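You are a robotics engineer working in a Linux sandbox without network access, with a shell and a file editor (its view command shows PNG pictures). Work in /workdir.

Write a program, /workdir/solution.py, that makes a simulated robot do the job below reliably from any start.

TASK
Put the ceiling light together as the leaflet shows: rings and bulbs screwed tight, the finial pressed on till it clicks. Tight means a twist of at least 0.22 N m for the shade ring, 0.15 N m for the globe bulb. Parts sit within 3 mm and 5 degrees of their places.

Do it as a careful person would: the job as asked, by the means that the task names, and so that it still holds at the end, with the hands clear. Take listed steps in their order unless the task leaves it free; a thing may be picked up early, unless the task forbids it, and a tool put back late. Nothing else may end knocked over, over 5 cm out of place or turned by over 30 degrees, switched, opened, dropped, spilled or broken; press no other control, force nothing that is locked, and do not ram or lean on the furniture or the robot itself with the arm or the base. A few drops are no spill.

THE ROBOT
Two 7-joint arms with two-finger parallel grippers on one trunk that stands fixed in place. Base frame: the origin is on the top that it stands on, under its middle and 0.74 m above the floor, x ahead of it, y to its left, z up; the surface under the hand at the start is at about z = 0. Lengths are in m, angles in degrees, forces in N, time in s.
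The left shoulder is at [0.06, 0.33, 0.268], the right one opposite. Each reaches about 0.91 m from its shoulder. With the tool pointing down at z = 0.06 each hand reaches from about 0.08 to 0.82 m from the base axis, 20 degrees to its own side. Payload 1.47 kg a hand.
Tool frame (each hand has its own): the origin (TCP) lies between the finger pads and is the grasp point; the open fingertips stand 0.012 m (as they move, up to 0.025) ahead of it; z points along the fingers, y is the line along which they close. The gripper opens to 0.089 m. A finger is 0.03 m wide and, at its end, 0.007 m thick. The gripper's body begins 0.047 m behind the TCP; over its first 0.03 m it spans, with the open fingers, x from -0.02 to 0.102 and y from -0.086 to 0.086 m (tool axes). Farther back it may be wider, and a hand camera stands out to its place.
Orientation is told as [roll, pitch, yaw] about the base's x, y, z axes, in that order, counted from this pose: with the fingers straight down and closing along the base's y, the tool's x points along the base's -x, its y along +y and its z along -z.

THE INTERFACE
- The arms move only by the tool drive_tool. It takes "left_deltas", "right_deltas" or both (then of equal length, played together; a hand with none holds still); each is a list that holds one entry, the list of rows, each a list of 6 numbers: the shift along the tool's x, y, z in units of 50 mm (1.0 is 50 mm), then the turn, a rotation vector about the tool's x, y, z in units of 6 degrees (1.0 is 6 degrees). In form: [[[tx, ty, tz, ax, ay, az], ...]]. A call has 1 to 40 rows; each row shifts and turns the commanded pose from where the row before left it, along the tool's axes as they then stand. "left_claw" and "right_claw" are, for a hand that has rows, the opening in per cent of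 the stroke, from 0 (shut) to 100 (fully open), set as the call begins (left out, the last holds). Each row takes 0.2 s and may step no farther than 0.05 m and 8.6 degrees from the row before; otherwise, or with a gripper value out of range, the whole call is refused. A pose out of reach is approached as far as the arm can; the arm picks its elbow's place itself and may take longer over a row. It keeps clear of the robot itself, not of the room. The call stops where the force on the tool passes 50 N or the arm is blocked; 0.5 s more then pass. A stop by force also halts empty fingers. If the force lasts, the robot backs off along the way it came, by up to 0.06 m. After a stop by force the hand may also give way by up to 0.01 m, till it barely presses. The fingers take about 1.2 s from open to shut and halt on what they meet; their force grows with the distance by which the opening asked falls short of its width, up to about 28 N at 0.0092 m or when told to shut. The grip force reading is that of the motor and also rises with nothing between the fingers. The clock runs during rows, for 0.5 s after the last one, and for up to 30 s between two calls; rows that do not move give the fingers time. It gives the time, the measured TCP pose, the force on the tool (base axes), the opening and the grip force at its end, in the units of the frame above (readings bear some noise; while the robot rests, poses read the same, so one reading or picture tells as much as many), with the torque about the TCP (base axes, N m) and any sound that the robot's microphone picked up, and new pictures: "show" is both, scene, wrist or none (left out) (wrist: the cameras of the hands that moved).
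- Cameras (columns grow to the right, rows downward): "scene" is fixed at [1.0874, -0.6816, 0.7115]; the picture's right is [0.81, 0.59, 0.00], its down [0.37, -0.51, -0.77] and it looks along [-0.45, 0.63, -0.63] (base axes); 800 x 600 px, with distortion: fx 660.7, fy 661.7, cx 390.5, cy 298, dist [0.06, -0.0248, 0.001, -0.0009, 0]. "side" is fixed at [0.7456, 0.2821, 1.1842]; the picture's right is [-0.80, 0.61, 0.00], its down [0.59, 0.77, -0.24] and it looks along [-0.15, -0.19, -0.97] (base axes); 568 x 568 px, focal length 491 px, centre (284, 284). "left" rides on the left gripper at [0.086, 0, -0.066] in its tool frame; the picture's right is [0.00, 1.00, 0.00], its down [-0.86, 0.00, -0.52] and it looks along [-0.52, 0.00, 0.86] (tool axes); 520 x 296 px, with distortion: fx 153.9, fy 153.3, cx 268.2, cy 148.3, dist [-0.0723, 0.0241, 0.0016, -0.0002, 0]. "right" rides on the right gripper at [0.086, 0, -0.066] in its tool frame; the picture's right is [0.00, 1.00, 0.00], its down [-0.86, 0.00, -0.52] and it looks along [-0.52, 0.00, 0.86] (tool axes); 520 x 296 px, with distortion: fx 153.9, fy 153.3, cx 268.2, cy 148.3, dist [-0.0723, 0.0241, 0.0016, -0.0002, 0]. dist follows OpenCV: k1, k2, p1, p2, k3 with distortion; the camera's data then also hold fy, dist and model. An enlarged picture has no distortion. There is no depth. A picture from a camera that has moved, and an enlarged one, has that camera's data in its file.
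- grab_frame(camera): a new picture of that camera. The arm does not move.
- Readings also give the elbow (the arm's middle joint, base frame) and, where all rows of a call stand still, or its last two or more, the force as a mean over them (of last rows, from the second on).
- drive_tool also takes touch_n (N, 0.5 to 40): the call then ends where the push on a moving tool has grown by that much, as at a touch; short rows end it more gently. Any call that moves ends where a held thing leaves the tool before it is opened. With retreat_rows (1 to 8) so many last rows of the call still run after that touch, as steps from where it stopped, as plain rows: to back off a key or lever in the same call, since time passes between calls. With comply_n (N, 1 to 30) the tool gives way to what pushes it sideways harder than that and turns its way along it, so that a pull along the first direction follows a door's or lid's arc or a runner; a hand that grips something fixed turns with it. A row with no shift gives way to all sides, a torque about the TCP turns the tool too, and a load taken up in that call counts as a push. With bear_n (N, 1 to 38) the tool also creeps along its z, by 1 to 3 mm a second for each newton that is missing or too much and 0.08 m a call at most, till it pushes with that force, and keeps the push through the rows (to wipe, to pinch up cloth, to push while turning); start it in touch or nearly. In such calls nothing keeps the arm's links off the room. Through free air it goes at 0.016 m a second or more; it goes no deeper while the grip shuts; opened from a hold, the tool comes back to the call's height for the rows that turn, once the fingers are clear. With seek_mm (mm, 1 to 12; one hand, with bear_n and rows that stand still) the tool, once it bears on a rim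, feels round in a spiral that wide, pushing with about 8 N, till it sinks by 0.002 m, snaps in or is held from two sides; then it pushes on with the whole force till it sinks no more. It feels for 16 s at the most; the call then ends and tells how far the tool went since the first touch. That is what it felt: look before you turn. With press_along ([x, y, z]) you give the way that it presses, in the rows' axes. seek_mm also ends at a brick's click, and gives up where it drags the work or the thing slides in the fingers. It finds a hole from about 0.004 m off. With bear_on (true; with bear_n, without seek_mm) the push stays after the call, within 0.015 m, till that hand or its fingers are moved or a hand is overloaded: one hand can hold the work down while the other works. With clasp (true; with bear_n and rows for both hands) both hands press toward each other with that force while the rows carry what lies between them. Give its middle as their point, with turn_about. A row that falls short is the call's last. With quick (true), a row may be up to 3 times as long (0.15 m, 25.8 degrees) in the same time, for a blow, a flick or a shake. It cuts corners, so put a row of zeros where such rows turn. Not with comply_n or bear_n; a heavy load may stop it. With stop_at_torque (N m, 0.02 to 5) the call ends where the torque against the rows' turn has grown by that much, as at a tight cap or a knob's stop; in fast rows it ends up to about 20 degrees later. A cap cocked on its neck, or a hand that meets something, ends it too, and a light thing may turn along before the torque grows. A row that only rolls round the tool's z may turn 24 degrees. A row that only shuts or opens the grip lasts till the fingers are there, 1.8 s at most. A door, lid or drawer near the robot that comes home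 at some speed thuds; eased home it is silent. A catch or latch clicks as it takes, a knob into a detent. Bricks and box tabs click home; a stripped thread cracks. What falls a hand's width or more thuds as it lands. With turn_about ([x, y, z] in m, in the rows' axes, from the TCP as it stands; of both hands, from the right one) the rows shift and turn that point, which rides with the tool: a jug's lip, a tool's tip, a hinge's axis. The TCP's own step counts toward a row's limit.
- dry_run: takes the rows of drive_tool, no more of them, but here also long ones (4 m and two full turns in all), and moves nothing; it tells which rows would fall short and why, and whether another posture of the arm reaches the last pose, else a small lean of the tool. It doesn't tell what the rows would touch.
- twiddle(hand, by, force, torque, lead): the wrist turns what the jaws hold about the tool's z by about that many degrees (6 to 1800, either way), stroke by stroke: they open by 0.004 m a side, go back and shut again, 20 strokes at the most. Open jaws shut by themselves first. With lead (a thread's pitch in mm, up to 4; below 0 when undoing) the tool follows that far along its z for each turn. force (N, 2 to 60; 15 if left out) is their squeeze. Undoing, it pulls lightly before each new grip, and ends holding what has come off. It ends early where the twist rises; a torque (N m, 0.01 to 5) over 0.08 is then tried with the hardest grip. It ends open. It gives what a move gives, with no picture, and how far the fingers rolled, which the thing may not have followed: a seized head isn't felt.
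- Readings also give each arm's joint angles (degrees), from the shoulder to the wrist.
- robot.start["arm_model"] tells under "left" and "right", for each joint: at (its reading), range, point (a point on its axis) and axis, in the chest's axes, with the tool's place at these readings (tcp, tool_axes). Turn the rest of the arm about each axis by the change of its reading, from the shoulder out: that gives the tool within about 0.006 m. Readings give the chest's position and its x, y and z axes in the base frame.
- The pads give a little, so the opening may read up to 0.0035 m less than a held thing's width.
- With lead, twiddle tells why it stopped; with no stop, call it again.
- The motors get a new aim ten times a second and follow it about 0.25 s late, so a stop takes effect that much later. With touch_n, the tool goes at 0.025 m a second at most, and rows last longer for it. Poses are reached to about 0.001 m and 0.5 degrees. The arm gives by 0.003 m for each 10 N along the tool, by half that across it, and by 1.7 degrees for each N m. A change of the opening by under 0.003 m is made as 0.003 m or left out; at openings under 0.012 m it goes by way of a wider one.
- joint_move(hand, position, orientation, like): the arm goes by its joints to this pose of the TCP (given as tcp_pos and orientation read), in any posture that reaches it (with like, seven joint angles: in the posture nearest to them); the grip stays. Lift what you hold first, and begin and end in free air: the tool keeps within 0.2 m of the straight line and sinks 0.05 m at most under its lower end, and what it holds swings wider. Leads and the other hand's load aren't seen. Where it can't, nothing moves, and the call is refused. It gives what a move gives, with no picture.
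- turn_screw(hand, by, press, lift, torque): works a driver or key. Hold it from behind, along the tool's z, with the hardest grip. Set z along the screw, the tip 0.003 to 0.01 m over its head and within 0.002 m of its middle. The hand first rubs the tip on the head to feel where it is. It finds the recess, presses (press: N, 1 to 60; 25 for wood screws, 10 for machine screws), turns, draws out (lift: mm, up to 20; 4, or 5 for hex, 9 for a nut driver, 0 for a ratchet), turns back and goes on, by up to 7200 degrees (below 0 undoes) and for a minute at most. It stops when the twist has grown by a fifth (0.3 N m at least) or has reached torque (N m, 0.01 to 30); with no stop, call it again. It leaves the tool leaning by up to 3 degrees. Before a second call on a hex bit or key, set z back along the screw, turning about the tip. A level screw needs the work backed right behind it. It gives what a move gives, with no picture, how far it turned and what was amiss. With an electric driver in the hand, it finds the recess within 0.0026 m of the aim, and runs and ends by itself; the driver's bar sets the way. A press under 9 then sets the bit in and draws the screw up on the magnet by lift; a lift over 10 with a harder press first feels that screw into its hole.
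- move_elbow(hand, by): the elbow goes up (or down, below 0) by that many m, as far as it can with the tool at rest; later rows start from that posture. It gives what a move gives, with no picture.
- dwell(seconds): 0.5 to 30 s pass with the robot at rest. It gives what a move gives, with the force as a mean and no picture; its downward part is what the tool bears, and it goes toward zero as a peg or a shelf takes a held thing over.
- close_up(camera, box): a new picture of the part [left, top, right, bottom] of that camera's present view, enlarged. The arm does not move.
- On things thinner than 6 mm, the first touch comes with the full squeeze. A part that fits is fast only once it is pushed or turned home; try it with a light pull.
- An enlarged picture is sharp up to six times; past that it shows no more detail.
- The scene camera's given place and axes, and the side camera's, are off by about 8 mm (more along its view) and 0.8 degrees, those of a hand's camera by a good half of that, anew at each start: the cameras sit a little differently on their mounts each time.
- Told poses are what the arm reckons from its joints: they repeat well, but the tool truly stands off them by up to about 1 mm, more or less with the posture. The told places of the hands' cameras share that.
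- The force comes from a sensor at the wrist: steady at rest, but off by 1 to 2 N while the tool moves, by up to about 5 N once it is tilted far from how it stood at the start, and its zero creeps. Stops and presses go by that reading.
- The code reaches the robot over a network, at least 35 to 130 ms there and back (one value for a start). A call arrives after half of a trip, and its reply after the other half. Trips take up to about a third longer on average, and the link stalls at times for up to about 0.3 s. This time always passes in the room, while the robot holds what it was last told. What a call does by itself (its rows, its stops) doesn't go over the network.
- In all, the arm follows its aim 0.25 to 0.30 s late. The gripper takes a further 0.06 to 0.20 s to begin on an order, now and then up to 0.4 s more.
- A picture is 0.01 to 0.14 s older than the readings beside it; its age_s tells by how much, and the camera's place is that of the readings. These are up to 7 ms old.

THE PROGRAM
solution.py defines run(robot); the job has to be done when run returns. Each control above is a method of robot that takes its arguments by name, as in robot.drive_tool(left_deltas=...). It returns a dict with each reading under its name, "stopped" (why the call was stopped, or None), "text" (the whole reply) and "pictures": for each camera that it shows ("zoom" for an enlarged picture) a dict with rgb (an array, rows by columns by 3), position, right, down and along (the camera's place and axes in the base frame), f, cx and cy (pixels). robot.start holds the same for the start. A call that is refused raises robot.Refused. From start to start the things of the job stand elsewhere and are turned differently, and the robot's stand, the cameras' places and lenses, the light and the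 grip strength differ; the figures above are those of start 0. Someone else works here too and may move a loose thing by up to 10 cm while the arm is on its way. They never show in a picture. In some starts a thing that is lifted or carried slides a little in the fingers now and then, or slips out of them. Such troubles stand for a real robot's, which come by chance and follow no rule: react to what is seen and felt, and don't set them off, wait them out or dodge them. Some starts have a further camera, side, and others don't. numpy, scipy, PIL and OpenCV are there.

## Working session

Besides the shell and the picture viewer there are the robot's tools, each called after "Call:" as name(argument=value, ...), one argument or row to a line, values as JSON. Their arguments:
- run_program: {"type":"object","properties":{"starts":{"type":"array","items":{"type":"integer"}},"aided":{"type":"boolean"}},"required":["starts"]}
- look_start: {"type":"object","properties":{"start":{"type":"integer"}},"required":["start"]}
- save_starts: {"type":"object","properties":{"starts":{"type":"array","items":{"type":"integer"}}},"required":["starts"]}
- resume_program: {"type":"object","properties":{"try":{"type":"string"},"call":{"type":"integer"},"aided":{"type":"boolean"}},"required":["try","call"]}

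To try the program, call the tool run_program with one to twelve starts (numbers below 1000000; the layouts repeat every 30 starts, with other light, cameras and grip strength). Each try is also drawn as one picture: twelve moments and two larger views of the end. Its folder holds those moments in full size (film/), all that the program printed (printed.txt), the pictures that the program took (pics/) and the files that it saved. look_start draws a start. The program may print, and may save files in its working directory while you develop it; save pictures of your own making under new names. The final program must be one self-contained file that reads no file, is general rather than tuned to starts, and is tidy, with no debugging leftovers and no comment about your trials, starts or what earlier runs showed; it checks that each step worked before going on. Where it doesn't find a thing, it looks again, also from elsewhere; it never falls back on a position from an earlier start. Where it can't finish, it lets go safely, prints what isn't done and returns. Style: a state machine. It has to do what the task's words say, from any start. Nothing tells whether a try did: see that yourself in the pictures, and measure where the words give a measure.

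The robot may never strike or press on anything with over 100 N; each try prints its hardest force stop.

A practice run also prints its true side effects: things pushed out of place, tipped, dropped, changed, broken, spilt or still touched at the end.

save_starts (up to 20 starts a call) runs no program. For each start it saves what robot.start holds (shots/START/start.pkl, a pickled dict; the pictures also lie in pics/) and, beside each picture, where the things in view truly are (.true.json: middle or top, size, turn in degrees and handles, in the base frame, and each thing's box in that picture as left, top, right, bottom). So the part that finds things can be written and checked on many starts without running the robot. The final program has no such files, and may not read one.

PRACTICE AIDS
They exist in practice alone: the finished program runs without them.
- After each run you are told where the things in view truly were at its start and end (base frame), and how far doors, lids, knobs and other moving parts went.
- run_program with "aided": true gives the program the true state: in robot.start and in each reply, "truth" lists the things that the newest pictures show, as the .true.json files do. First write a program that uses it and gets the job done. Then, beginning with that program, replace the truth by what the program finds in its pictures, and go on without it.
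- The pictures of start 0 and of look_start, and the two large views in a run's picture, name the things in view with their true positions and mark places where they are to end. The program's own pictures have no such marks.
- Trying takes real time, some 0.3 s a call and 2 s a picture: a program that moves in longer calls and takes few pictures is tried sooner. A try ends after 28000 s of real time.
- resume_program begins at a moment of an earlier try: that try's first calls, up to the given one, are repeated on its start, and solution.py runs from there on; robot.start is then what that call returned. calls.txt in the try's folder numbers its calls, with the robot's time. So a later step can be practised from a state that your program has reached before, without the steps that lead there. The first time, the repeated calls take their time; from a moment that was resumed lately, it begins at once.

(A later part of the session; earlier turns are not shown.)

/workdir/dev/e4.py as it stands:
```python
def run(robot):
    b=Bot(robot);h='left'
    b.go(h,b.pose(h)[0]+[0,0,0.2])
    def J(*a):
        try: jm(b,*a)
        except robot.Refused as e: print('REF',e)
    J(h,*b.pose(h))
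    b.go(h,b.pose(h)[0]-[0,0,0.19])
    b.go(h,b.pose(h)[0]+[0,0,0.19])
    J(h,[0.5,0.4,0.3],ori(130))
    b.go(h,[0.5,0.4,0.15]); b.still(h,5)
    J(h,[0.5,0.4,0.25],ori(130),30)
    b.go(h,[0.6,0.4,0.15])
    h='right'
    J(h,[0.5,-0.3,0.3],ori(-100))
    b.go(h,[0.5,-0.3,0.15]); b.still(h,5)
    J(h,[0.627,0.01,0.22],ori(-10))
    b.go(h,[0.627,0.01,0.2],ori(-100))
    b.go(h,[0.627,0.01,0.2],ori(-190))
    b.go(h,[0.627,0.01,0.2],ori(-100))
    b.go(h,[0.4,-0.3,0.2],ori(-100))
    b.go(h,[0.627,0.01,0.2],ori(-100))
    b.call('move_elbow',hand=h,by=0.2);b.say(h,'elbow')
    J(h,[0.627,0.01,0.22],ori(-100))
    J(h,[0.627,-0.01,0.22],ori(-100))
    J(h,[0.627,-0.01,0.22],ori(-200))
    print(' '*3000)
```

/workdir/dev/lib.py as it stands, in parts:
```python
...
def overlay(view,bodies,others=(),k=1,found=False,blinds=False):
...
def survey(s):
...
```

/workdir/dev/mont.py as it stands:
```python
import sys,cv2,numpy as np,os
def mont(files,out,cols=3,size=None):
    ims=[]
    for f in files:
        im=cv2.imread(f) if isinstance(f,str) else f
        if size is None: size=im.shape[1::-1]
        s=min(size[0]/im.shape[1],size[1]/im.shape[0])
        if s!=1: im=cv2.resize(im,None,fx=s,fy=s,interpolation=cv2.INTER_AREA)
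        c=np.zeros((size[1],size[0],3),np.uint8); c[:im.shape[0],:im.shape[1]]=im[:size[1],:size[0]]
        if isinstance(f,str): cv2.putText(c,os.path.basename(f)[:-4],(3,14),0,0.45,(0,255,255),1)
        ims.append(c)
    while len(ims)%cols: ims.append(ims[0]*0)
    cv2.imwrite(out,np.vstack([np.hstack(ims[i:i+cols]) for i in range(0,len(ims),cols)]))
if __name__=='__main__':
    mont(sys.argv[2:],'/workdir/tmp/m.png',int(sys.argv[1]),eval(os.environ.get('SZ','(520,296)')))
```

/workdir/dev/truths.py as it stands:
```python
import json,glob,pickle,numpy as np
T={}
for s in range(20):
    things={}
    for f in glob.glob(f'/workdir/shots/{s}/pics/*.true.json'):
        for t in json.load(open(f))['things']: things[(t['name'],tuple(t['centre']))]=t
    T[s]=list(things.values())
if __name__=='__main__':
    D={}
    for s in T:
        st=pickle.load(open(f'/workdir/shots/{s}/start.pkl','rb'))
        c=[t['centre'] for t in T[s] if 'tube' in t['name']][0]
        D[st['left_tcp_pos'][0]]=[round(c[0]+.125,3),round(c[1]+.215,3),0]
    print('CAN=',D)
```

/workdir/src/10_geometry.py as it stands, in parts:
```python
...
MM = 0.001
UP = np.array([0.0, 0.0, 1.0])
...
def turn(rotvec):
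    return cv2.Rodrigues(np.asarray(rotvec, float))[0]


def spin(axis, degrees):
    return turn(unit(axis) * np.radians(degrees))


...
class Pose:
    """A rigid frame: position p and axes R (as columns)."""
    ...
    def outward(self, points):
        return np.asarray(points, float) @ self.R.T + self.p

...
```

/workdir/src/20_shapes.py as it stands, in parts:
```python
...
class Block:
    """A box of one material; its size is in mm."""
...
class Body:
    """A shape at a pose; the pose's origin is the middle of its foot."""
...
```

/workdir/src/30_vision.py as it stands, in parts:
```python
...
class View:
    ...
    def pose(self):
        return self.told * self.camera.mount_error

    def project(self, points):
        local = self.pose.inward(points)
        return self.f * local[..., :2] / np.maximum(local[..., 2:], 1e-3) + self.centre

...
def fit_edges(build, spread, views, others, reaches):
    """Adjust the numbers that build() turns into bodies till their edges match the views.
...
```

View /workdir/tmp/m.png

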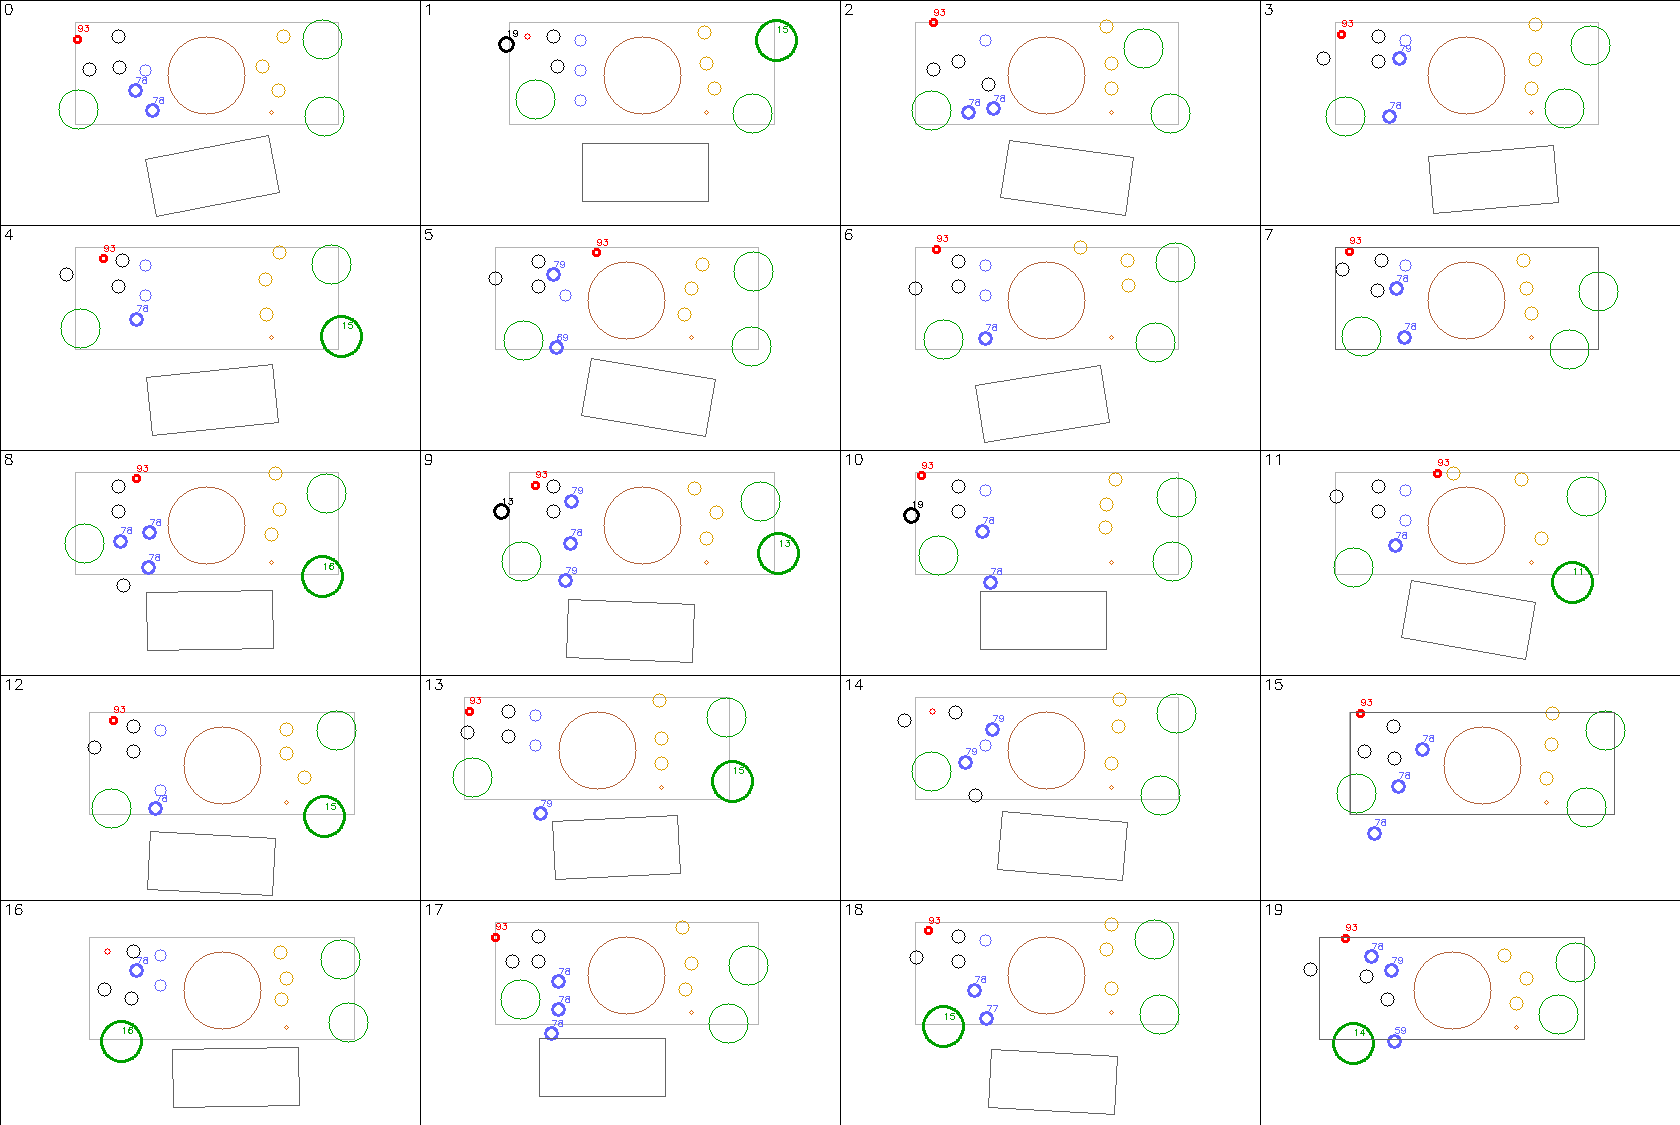

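```bash
cd /workdir && cat > dev/p4.py <<'EOF'
exec(open('/workdir/dev/p1.py').read().split('out={}')[0])
P=pickle.load(open('tmp/p1.pkl','rb'))
ims=[]
for s in (1,5,9):
    cams,vs=survey(s);c=P[s]['c'];x=P[s]['x']
    for i,(n,cam) in enumerate(cams.items()):
        cam.gain=P[s]['gain'][n];cam.mount_error=Pose(x[6*i:6*i+3]*MM,turn(np.radians(x[6*i+3:6*i+6])))
    t=[t for t in T[s] if 'leaf' in t['name']][0]
    F=Pose([*t['centre'][:2],0],spin(UP,t['yaw']-90))
    b=Body(LEAFLET,F*Pose([.0965,0,0],spin([0,1,0],-30)))
    ims+=[overlay(vs[i],[b],k=1) for i in (5,10,7)]
mont(ims,'tmp/m.png',3,(640,400))
EOF
python3 dev/p4.py
```

```text
(no output)
```

View /workdir/tmp/m.png

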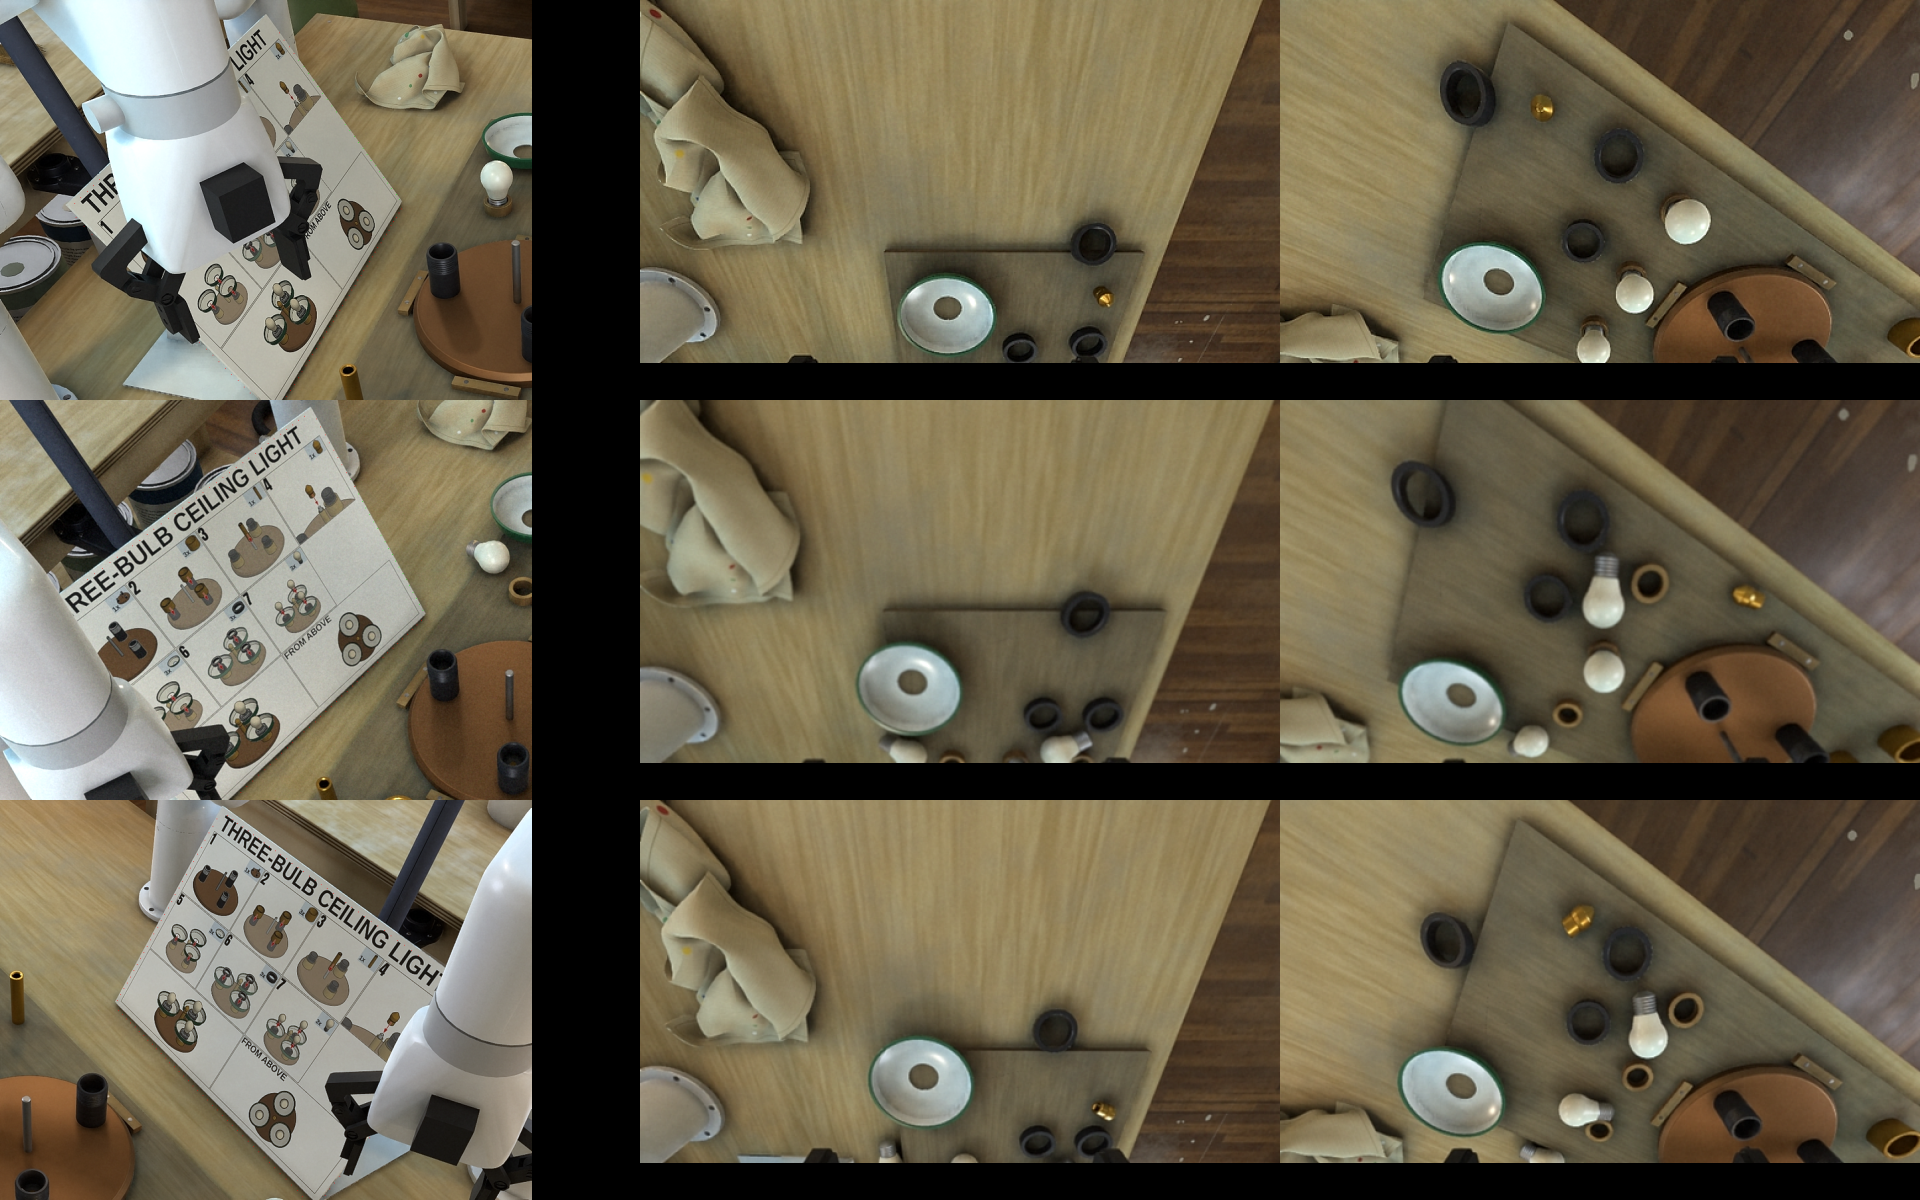

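```bash
cd /workdir && cat > dev/p4.py <<'EOF'
exec(open('/workdir/dev/p1.py').read().split('out={}')[0])
P=pickle.load(open('tmp/p1.pkl','rb'))
ims=[]
def wire(im,v,b):
    h=b.shape.half
    P_=np.array([[1,1,0],[1,-1,0],[1,-1,2],[1,1,2]])*h
    cv2.polylines(im,[v.project(b.pose.outward(P_)).astype(np.int32)],True,(0,0,255),1);return im
for s in (1,2,5,8,9,10):
    cams,vs=survey(s);c=P[s]['c'];x=P[s]['x']
    for i,(n,cam) in enumerate(cams.items()):
        cam.gain=P[s]['gain'][n];cam.mount_error=Pose(x[6*i:6*i+3]*MM,turn(np.radians(x[6*i+3:6*i+6])))
    t=[t for t in T[s] if 'leaf' in t['name']][0]
    F=Pose([*t['centre'][:2],0],spin(UP,t['yaw']-90))
    for H in (310,315,320,325):
        L=Block((6,420,H),WHITE)
        bd=lambda x:[Body(L,F*Pose([.094+x[0],x[1],.002],spin(UP,x[2])@spin([0,1,0],-35+x[3])))]
        y,su=fit_edges(bd,[.01,.01,2,5],[vs[i] for i in (2,3,4,5,6,11)],[],[20,10,5,3,2])
        print(s,H,y*[1000,1000,1,1],round(su,2))
        if H==320: ims.append(wire(overlay(vs[5],[]),vs[5],bd(y)[0]))
mont(ims,'tmp/m.png',3,(640,480))
EOF
python3 dev/p4.py
```

```text
1 310 [-1.51  4.19  0.29  5.11] 0.86
1 315 [-1.51  4.21  0.29  5.06] 0.84
1 320 [-1.52  4.2   0.29  5.1 ] 0.85
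1 325 [-1.5   4.2   0.29  5.06] 0.84
2 310 [-1.71  1.63  0.27  5.1 ] 0.79
2 315 [-1.68  1.65  0.27  5.06] 0.8
2 320 [-1.7   1.63  0.28  5.11] 0.79
2 325 [-1.7   1.65  0.28  5.1 ] 0.8
5 310 [-0.49  0.38 -0.24  5.13] 0.81
5 315 [-0.49  0.4  -0.24  5.09] 0.79
5 320 [-0.49  0.39 -0.24  5.09] 0.81
5 325 [-0.48  0.41 -0.24  5.05] 0.79
8 310 [-1.5  -2.36  0.4   5.  ] 0.76
8 315 [-1.51 -2.41  0.39  5.01] 0.76
8 320 [-1.5  -2.35  0.4   5.  ] 0.75
8 325 [-1.52 -2.4   0.39  5.03] 0.75
9 310 [-2.55  5.69  0.09 12.05] 0.81
9 315 [-2.09 -4.11  0.09  4.91] 0.77
9 320 [-1.69 -5.58  0.09 -1.29] 0.7
9 325 [-1.57 -5.24  0.09 -3.45] 0.69
10 310 [-2.35 -2.56  0.12  4.97] 0.67
10 315 [-2.25 -2.59  0.08  4.94] 0.67
10 320 [-2.3  -2.53  0.1   4.98] 0.66
10 325 [-2.31 -2.55  0.11  4.97] 0.66
```

View /workdir/tmp/m.png

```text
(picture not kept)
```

```bash
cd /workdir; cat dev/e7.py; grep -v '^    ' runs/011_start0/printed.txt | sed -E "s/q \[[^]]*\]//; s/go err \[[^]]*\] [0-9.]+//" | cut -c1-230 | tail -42
```

```text
def run(robot):
    b=Bot(robot);h='left'
    C=np.array([0.551,0.030,0]);SO=[C+0.094*hd(a+1) for a in (-60,180,60)]
    r=b.call('twiddle',hand=h,by=1800,force=15,torque=0.28,lead=3);b.say(h,'tw')
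    print({k:v for k,v in r.items() if k not in('truth','text') and not k.startswith(('left','right','chest'))})
    tr(b.inhand(h,0.04),'ring');tr(b.zoom('scene',SO[2]+[0,0,0.11],0.1),'canopy')
    # measure the twist by own rolls
    p,R=b.pose(h)
    b.still(h,1,claw=0);b.still(h,3)
    for i in range(6):
        r=b.call('drive_tool',left_deltas=[[[0,0,0,0,0,0.05],[0]*6,[0]*6]]);b.say(h,'roll')
        if abs(r['left_ft_torque'][2])>0.33: break
    tr(b.inhand(h,0.04),'ring')
    b.still(h,1,claw=70)
    b.cmd[h]=None
    b.go(h,p+[0,0,0.12])
    # second ring, own strokes
    p=np.array([0.569,0.421,0]);R=ori(180)
    jm(b,h,p+[0,0,0.2],R)
    b.go(h,p+[0,0,0.019+0.022],R,step=0.02,claw=80)
    b.still(h,1,claw=0)
    b.go(h,p+[0,0,0.22],R)
    R=ori(300);s=SO[1]
    jm(b,h,s+[0,0,0.21],R)
    b.go(h,s+[0,0,0.127],R,rest=2,step=0.02)
    tr(b.inhand(h,0.04),'ring')
    b.go(h,s+[0,0,0.10],R,step=0.003,touch_n=4,rest=0)
    if b.pose(h)[0][2]>0.115: b.still(h,2,bear_n=6,seek_mm=4)
    tr(b.inhand(h,0.04),'ring')
    for k in range(6):
        r=b.call('drive_tool',left_deltas=[[[0,0,0,0,0,3]]*15],bear_n=4,stop_at_torque=0.12);b.say(h,'stroke')
        tr(b.inhand(h,0.04),'ring')
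        if r['stopped']: break
        b.still(h,1,claw=70)
        b.call('drive_tool',left_deltas=[[[0,0,0,0,0,-3.75]]*12]);b.say(h,'back')
        b.still(h,1,claw=0)
    for i in range(20):
        r=b.call('drive_tool',left_deltas=[[[0,0,0,0,0,0.3],[0]*6,[0]*6]]);b.say(h,'roll')
        if abs(r['left_ft_torque'][2])>0.3: break
    tr(b.inhand(h,0.04),'ring')
    b.still(h,1,claw=70);b.cmd[h]=None
    b.go(h,b.pose(h)[0]+[0,0,0.12])
    tr(b.zoom('scene',C+[0,0,0.11],0.14),'canopy')
    print(' '*3000)
still {'left_claw': 70} t 426.5 [0.598, 0.1124, 0.1] [-0.1, -0.3, 42.4] F [-0.4, 0.2, -0.5] T [-0.03, -0.07, 0.0] w 0.0625 0.1  []
 t 428.1 [0.597, 0.1131, 0.2207] [-0.2, -0.3, 42.4] F [-0.1, -0.5, -0.4] T [0.07, -0.02, -0.01] w 0.0625 0.0  []
jm [-10.  10.   0. 109.  -0.  61. -10.] err [-0.1  0.  -0.3] t 430.7 [0.5689, 0.421, 0.1997] [-0.1, 0.2, -179.9] F [-0.3, 0.2, -0.7] T [-0.02, -0.04, 0.0] w 0.0625 0.0  []
 t 433.1 [0.5691, 0.421, 0.0406] [-0.1, 0.0, -179.9] F [-0.1, -0.2, -0.7] T [0.02, -0.01, 0.0] w 0.0718 0.1  []
still {'left_claw': 0} t 435.0 [0.569, 0.421, 0.0405] [-0.1, 0.0, -179.9] F [0.0, -0.1, -0.3] T [0.02, 0.0, 0.0] w 0.0529 27.4  []
 t 436.8 [0.5686, 0.421, 0.2202] [-0.1, 0.0, -179.9] F [0.3, -0.3, -0.4] T [0.03, 0.05, 0.0] w 0.0529 27.5  []
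jm [ 37.   6.   0. 112.  -0.  61. 157.] err [ 0.1 -0.7  0. ] t 440.9 [0.4571, 0.0277, 0.21] [0.2, 0.1, -60.3] F [-0.2, 0.1, -0.6] T [-0.02, -0.03, 0.0] w 0.0529 27.7  []
 t 442.9 [0.4573, 0.0281, 0.1268] [0.1, 0.1, -60.3] F [-0.5, 0.1, -0.4] T [-0.01, -0.07, 0.0] w 0.0529 27.7  []
  TRUTH [([0.597, 0.112, 0.077], -3.0, 0), ([0.458, 0.028, 0.106], -148.0, 0), ([0.68, 0.325, 0.02], 90.0, 0)]
 t 444.6 [0.4573, 0.0282, 0.1184] [0.1, 0.1, -60.3] F [-0.5, 0.2, -0.8] T [-0.03, -0.08, 0.0] w 0.0529 27.2  ["stopped in row 6 (left hand): the force on the tool changed by as much as was asked; the commanded pose now lies on the
still {'bear_n': 6, 'seek_mm': 4} t 448.7 [0.4561, 0.03, 0.1094] [0.1, -0.2, -59.8] F [-0.4, 0.4, 0.1] T [-0.06, -0.06, 0.01] w 0.0529 26.9  ['the left tool went since the first touch: [-0.0014, 0.0023, -0.0067]', 'stopped in row 
  TRUTH [([0.597, 0.111, 0.077], -2.0, 0), ([0.456, 0.03, 0.089], -147.0, 10), ([0.68, 0.325, 0.02], 90.0, 0)]
stroke t 453.6 [0.4556, 0.03, 0.1047] [0.1, 0.1, 29.8] F [-2.7, 0.0, 2.9] T [0.04, -0.04, 0.03] w 0.0529 27.5  []
  TRUTH [([0.597, 0.111, 0.077], -2.0, 0), ([0.456, 0.03, 0.085], -57.0, 0), ([0.68, 0.325, 0.02], 90.0, 0)]
still {'left_claw': 70} t 454.8 [0.4566, 0.0305, 0.1036] [0.1, 0.1, 30.3] F [-0.6, 0.2, -0.7] T [-0.04, -0.1, 0.0] w 0.0622 0.0  []
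back t 457.8 [0.4562, 0.03, 0.1031] [0.1, -0.1, -59.5] F [-0.6, 0.2, -0.5] T [-0.04, -0.08, -0.01] w 0.0622 0.0  []
still {'left_claw': 0} t 459.7 [0.456, 0.0297, 0.1035] [0.0, -0.1, -59.8] F [-0.8, -0.4, -0.6] T [0.01, -0.06, 0.0] w 0.0529 27.2  []
stroke t 464.9 [0.4559, 0.0299, 0.1011] [0.1, 0.1, 30.2] F [-2.3, 0.5, 4.3] T [0.02, -0.02, 0.04] w 0.0529 27.0  []
  TRUTH [([0.597, 0.111, 0.077], -2.0, 0), ([0.456, 0.03, 0.082], 33.0, 0), ([0.68, 0.325, 0.02], 90.0, 0)]
still {'left_claw': 70} t 466.6 [0.4558, 0.03, 0.101] [0.1, 0.1, 30.2] F [-0.2, -0.3, -0.4] T [0.03, -0.03, 0.01] w 0.0622 0.1  []
back t 469.6 [0.4565, 0.0305, 0.0995] [0.2, -0.2, -59.7] F [-0.6, 0.1, -0.6] T [-0.03, -0.08, 0.0] w 0.0622 0.1  []
still {'left_claw': 0} t 471.9 [0.4559, 0.0301, 0.0994] [0.1, -0.1, -59.9] F [-0.5, -0.3, -0.5] T [0.03, -0.03, 0.0] w 0.0529 27.0  []
stroke t 476.7 [0.4557, 0.0297, 0.0972] [0.0, 0.0, 30.0] F [-1.4, -1.8, 0.8] T [0.11, 0.08, 0.0] w 0.0529 27.3  []
  TRUTH [([0.597, 0.111, 0.077], -2.0, 0), ([0.456, 0.03, 0.08], 123.0, 0), ([0.68, 0.325, 0.02], 90.0, 0)]
still {'left_claw': 70} t 477.9 [0.4561, 0.0302, 0.096] [-0.4, 0.0, 30.0] F [-0.5, 0.2, -0.5] T [-0.03, -0.07, 0.0] w 0.0622 0.1  []
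back t 481.0 [0.4564, 0.0303, 0.0963] [0.1, -0.2, -59.7] F [-0.2, 0.9, -0.3] T [-0.15, -0.03, 0.01] w 0.0622 0.0  []
still {'left_claw': 0} t 482.7 [0.4561, 0.0296, 0.0964] [0.0, -0.2, -59.6] F [-0.6, 0.1, -0.2] T [-0.01, -0.06, -0.01] w 0.0529 27.2  []
stroke t 487.9 [0.4561, 0.0299, 0.0944] [0.1, -0.1, 30.0] F [-2.1, 1.5, 4.2] T [0.0, -0.03, 0.05] w 0.0529 27.3  []
  TRUTH [([0.597, 0.111, 0.077], -2.0, 0), ([0.456, 0.03, 0.078], -148.0, 0), ([0.68, 0.325, 0.02], 90.0, 0)]
still {'left_claw': 70} t 489.6 [0.4561, 0.0299, 0.0943] [0.1, -0.1, 30.0] F [-0.6, -0.1, -0.4] T [0.01, -0.09, 0.01] w 0.0622 0.0  []
back t 492.6 [0.456, 0.0299, 0.0924] [0.1, -0.2, -59.6] F [-0.5, 0.2, -0.8] T [-0.03, -0.07, 0.01] w 0.0622 0.1  []
still {'left_claw': 0} t 494.3 [0.4558, 0.0299, 0.0925] [0.1, -0.1, -59.8] F [-0.4, 0.3, -0.7] T [-0.03, -0.04, 0.01] w 0.0529 27.5  []
stroke t 496.5 [0.4559, 0.0295, 0.0916] [0.0, 0.1, 178.1] F [-0.5, -0.7, 0.0] T [0.13, -0.02, -0.09] w 0.0525 25.7  ['stopped in row 9 (left hand): the torque grew by the amount asked; the commanded pose is now the measured one']
  TRUTH [([0.597, 0.111, 0.077], -2.0, 0), ([0.456, 0.03, 0.077], 96.0, 0), ([0.68, 0.325, 0.02], 90.0, 0)]
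roll t 497.8 [0.4559, 0.0295, 0.0916] [0.0, 0.1, 176.8] F [-0.5, -0.2, -0.1] T [-0.01, -0.05, 0.07] w 0.0525 25.7  []
roll t 498.9 [0.4559, 0.0295, 0.0916] [0.0, 0.1, 175.1] F [-0.4, -0.1, -0.4] T [-0.01, -0.04, 0.16] w 0.0525 25.4  []
roll t 500.1 [0.4559, 0.0295, 0.0916] [0.0, 0.1, 173.5] F [-0.5, -0.3, -0.6] T [0.0, -0.07, 0.21] w 0.0525 26.2  []
roll t 501.3 [0.4559, 0.0295, 0.0916] [0.0, 0.1, 171.7] F [0.2, -0.8, -0.9] T [-0.06, -0.09, 0.32] w 0.0525 25.4  []
  TRUTH [([0.597, 0.111, 0.077], -2.0, 0), ([0.456, 0.03, 0.077], 89.0, 0), ([0.68, 0.325, 0.02], 90.0, 0)]
still {'left_claw': 70} t 502.6 [0.4558, 0.0295, 0.0915] [0.0, 0.1, 171.2] F [-0.3, -0.2, -0.6] T [0.02, -0.03, 0.01] w 0.0625 0.2  []
 t 503.9 [0.4561, 0.0305, 0.2119] [0.0, 0.1, 171.2] F [-0.7, 0.1, -0.7] T [-0.02, -0.09, 0.0] w 0.0625 0.1  []
  TRUTH [([0.55, 0.03, 0.068], 90.0, 0)]
```

```bash
cd /workdir && grep -v '^    ' runs/011_start0/printed.txt | sed -E "s/q \[[^]]*\]//; s/go err \[[^]]*\] [0-9.]+//" | cut -c1-330 | head -12; echo; grep -v '^    ' runs/012_start0/printed.txt | sed -E "s/q \[[^]]*\]//; s/go err \[[^]]*\] [0-9.]+//" | cut -c1-170 | grep -E "stroke|roll|seek" | head -24; grep -h -o "heard[^']*" runs/*/printed.txt | sort | uniq -c; python3 -c "
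import pickle;st=pickle.load(open('shots/0/start.pkl','rb'));print([k for k in st]);m=st['arm_model']['left'];print(m['range']);print(m['point']);print(st['arm_model']['right']['range']);print({k:v for k,v in st['pictures']['left'].items() if k!='rgb'})"; cat runs/014_start1/pics/$(ls runs/014_start1/pics | grep zoom.json | head -1)
```

```text
tw t 414.6 [0.5975, 0.1126, 0.1002] [-0.2, -0.2, 44.3] F [-0.6, 0.0, -0.5] T [-0.01, -0.1, 0.0] w 0.0662 0.0  ['fingers rolled: 760.0', 'strokes: 7', 'stopped: the twist at the wrist rose to the torque asked for']
{'stopped': 'the twist at the wrist rose to the torque asked for', 'time': 414.6, 'fingers rolled': 760.0, 'strokes': 7, 'pictures': {}}
  TRUTH [([0.597, 0.112, 0.077], -2.0, 0), ([0.569, 0.421, 0.02], 92.0, 0), ([0.68, 0.325, 0.02], 90.0, 0)]
  TRUTH [([0.549, 0.031, 0.068], 90.0, 0)]
still {'left_claw': 0} t 416.9 [0.5975, 0.1126, 0.1002] [-0.2, -0.2, 44.3] F [-0.4, -0.2, -0.2] T [-0.02, -0.09, -0.01] w 0.0511 27.6  []
still {} t 418.1 [0.5975, 0.1126, 0.1002] [-0.2, -0.2, 44.3] F [-0.2, -0.2, -0.3] T [0.0, -0.08, -0.02] w 0.0511 27.2  []
roll t 419.3 [0.5975, 0.1126, 0.1002] [-0.2, -0.2, 44.3] F [-0.5, 0.0, -0.2] T [0.02, -0.08, -0.03] w 0.0511 27.4  []
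roll t 420.5 [0.5976, 0.1126, 0.1002] [-0.2, -0.2, 44.2] F [-1.8, 0.3, -0.4] T [-0.25, -0.47, 0.13] w 0.0511 27.4  []
roll t 421.6 [0.5976, 0.1126, 0.1002] [-0.2, -0.2, 43.9] F [2.3, -2.2, -0.6] T [0.11, -0.16, 0.18] w 0.0511 27.6  []
roll t 422.8 [0.5977, 0.1125, 0.1001] [-0.1, -0.2, 43.7] F [-1.1, 0.6, 2.1] T [0.14, 0.35, 0.29] w 0.0511 27.5  []
roll t 424.0 [0.5978, 0.1125, 0.1001] [-0.1, -0.2, 43.5] F [-3.0, 1.3, 2.7] T [-0.03, 0.02, 0.23] w 0.0511 27.3  []
roll t 425.2 [0.5979, 0.1124, 0.1001] [-0.2, -0.3, 43.0] F [2.4, -2.0, -0.5] T [0.0, -0.18, 0.3] w 0.0511 27.3  []

stroke t 375.0 [0.5967, 0.1119, 0.1394] [-0.1, 0.1, -4.2] F [-0.8, -0.1, 1.1] T [-0.03, -0.02, 0.04] w 0.0448 26.6  []
stroke t 385.2 [0.5964, 0.1116, 0.135] [0.1, -0.1, -4.5] F [-3.4, -0.3, 4.0] T [0.1, 0.05, 0.03] w 0.0437 27.2  []
stroke t 394.1 [0.5968, 0.1121, 0.1323] [0.0, -0.2, -150.6] F [-0.8, -0.1, 0.0] T [0.04, -0.07, -0.09] w 0.044 27.0  ['stopped in row 5 (left hand): the torque grew by th
roll t 395.4 [0.5968, 0.1121, 0.1323] [0.0, -0.2, -151.9] F [-0.4, 0.0, -0.2] T [-0.02, -0.04, 0.13] w 0.044 27.4  []
roll t 396.6 [0.5968, 0.1121, 0.1323] [0.0, -0.2, -153.5] F [-0.3, 0.0, -0.6] T [-0.03, -0.05, 0.15] w 0.044 27.3  []
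roll t 397.8 [0.5968, 0.1121, 0.1323] [0.1, -0.2, -155.3] F [-0.6, 0.0, -0.4] T [-0.03, -0.08, 0.16] w 0.044 27.2  []
roll t 398.9 [0.5968, 0.1121, 0.1323] [0.1, -0.2, -157.2] F [-0.4, 0.0, -0.7] T [-0.02, -0.02, 0.19] w 0.044 27.0  []
roll t 400.1 [0.5968, 0.1121, 0.1323] [0.1, -0.2, -158.8] F [-0.5, -0.1, -0.5] T [-0.03, -0.05, 0.21] w 0.044 27.4  []
roll t 401.3 [0.5967, 0.112, 0.1322] [0.1, -0.2, -160.6] F [-0.5, -0.1, -0.4] T [-0.01, -0.07, 0.22] w 0.044 27.0  []
roll t 402.5 [0.5967, 0.112, 0.1322] [0.1, -0.2, -162.4] F [-0.7, -0.1, -0.4] T [0.0, -0.11, 0.24] w 0.044 26.9  []
roll t 403.7 [0.5968, 0.112, 0.1322] [0.1, -0.2, -164.3] F [-0.5, -0.1, -0.3] T [0.01, -0.07, 0.26] w 0.044 26.9  []
roll t 404.9 [0.5968, 0.112, 0.1322] [0.1, -0.2, -167.7] F [-0.6, -0.1, -0.7] T [-0.01, -0.09, 0.2] w 0.044 27.5  []
roll t 406.1 [0.5968, 0.112, 0.1321] [0.1, -0.2, -171.4] F [-0.4, -0.7, -0.3] T [0.02, -0.04, 0.24] w 0.044 26.8  []
roll t 407.2 [0.5975, 0.1114, 0.1319] [0.1, -0.1, -173.8] F [1.1, -2.0, -0.8] T [-0.01, -0.07, 1.0] w 0.044 27.5  []
roll t 408.4 [0.5975, 0.1114, 0.1319] [0.2, 0.0, -177.5] F [1.4, -2.0, -0.4] T [-0.04, -0.08, 0.95] w 0.0444 28.1  []
roll t 409.6 [0.5975, 0.1114, 0.1319] [0.3, 0.1, 178.8] F [1.2, -2.8, -0.1] T [0.02, -0.11, 0.86] w 0.0444 28.2  []
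roll t 410.8 [0.5971, 0.1114, 0.1318] [0.2, -0.1, 174.9] F [1.4, -2.4, -0.7] T [0.01, -0.06, 0.77] w 0.0444 27.8  []
roll t 412.0 [0.5967, 0.1114, 0.132] [0.2, -0.1, 171.5] F [0.6, -2.3, -0.6] T [-0.01, -0.1, 0.68] w 0.0444 27.4  []
roll t 413.2 [0.5969, 0.1113, 0.132] [0.2, 0.0, 167.3] F [0.2, -1.4, -0.4] T [0.03, -0.07, 0.57] w 0.0437 26.7  []
roll t 414.4 [0.5968, 0.1114, 0.132] [0.3, 0.0, 163.9] F [-0.9, -0.9, -0.4] T [0.04, -0.1, 0.54] w 0.0433 25.6  []
roll t 415.6 [0.5966, 0.1117, 0.132] [0.3, 0.0, 160.5] F [-1.6, 0.6, 0.0] T [0.0, -0.02, 0.64] w 0.0429 24.0  []
roll t 416.7 [0.597, 0.1114, 0.132] [0.3, 0.2, 157.0] F [0.8, -2.1, -0.3] T [-0.02, -0.15, 0.82] w 0.0429 25.0  []
roll t 417.9 [0.597, 0.1117, 0.132] [0.3, -0.1, 153.7] F [0.6, -1.4, -0.2] T [-0.04, -0.14, 0.92] w 0.0433 25.8  []
roll t 419.1 [0.5972, 0.1117, 0.1319] [0.4, 0.0, 150.0] F [-0.2, -0.5, -0.9] T [-0.02, -0.02, 0.84] w 0.0437 26.1  []
      1 heard: snap
['stopped', 'text', 'time', 'left_tcp_pos', 'left_orientation', 'left_ft_force', 'left_ft_torque', 'left_grip_width', 'left_grasp_force', 'left_joint angles', 'left_elbow', 'right_tcp_pos', 'right_orientation', 'right_ft_force', 'right_ft_torque', 'right_grip_width', 'right_grasp_force', 'right_joint angles', 'right_elbow', 'chest position', 'chest axes', 'pictures', 'arm_model']
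[[-175.0, 175.0], [-116.0, 118.0], [-175.0, 175.0], [-3.0, 181.0], [-175.0, 175.0], [-95.0, 178.0], [-175.0, 175.0]]
[[0.06, 0.33, 0.0], [0.06, 0.33, 0.0], [0.0002, 0.4394, 0.2652], [0.0395, 0.4112, 0.2857], [0.3101, 0.1875, 0.2949], [0.3101, 0.1875, 0.2949], [0.3667, 0.1369, 0.1978]]
[[-175.0, 175.0], [-116.0, 118.0], [-175.0, 175.0], [-3.0, 181.0], [-175.0, 175.0], [-95.0, 178.0], [-175.0, 175.0]]
{'position': array([0.2806, 0.1367, 0.3813]), 'right': array([1.7e-03, 1.0e+00, 4.0e-04]), 'down': array([ 0.8557, -0.0016,  0.5175]), 'along': array([ 5.175e-01, -5.000e-04, -8.557e-01]), 'f': 153.9, 'cx': 268.2, 'cy': 148.3, 'fy': 153.3, 'dist': array([-0.0723,  0.0241,  0.0016, -0.0002,  0.    ]), 'model': 'radial', 'age_s': 0.037}
{"position": [0.3647, 0.3374, 0.3955], "right": [-0.4983, 0.867, 0.0033], "down": [0.7437, 0.4255, 0.5157], "along": [0.4456, 0.2594, -0.8568], "f": 235.8, "cx": 260.0, "cy": 241.0, "age_s": 0.048}
```

```bash
cd /workdir && grep -n -i -B1 -A16 "pitch\|,40)" dev/e5.py dev/e4.py dev/e6.py | cut -c1-200 | head -60; ls runs/010_start0/pics | grep zoom.png | tr '\n' ' '; python3 dev/mont.py 4 $(ls runs/010_start0/pics/*zoom.png runs/009_start0/pics/*zoom.png | head -24)
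```

```text
153_zoom.png 162_zoom.png 165_zoom.png 176_zoom.png 179_zoom.png 191_zoom.png 195_zoom.png 200_zoom.png 208_zoom.png 211_zoom.png 214_zoom.png 215_zoom.png 
```

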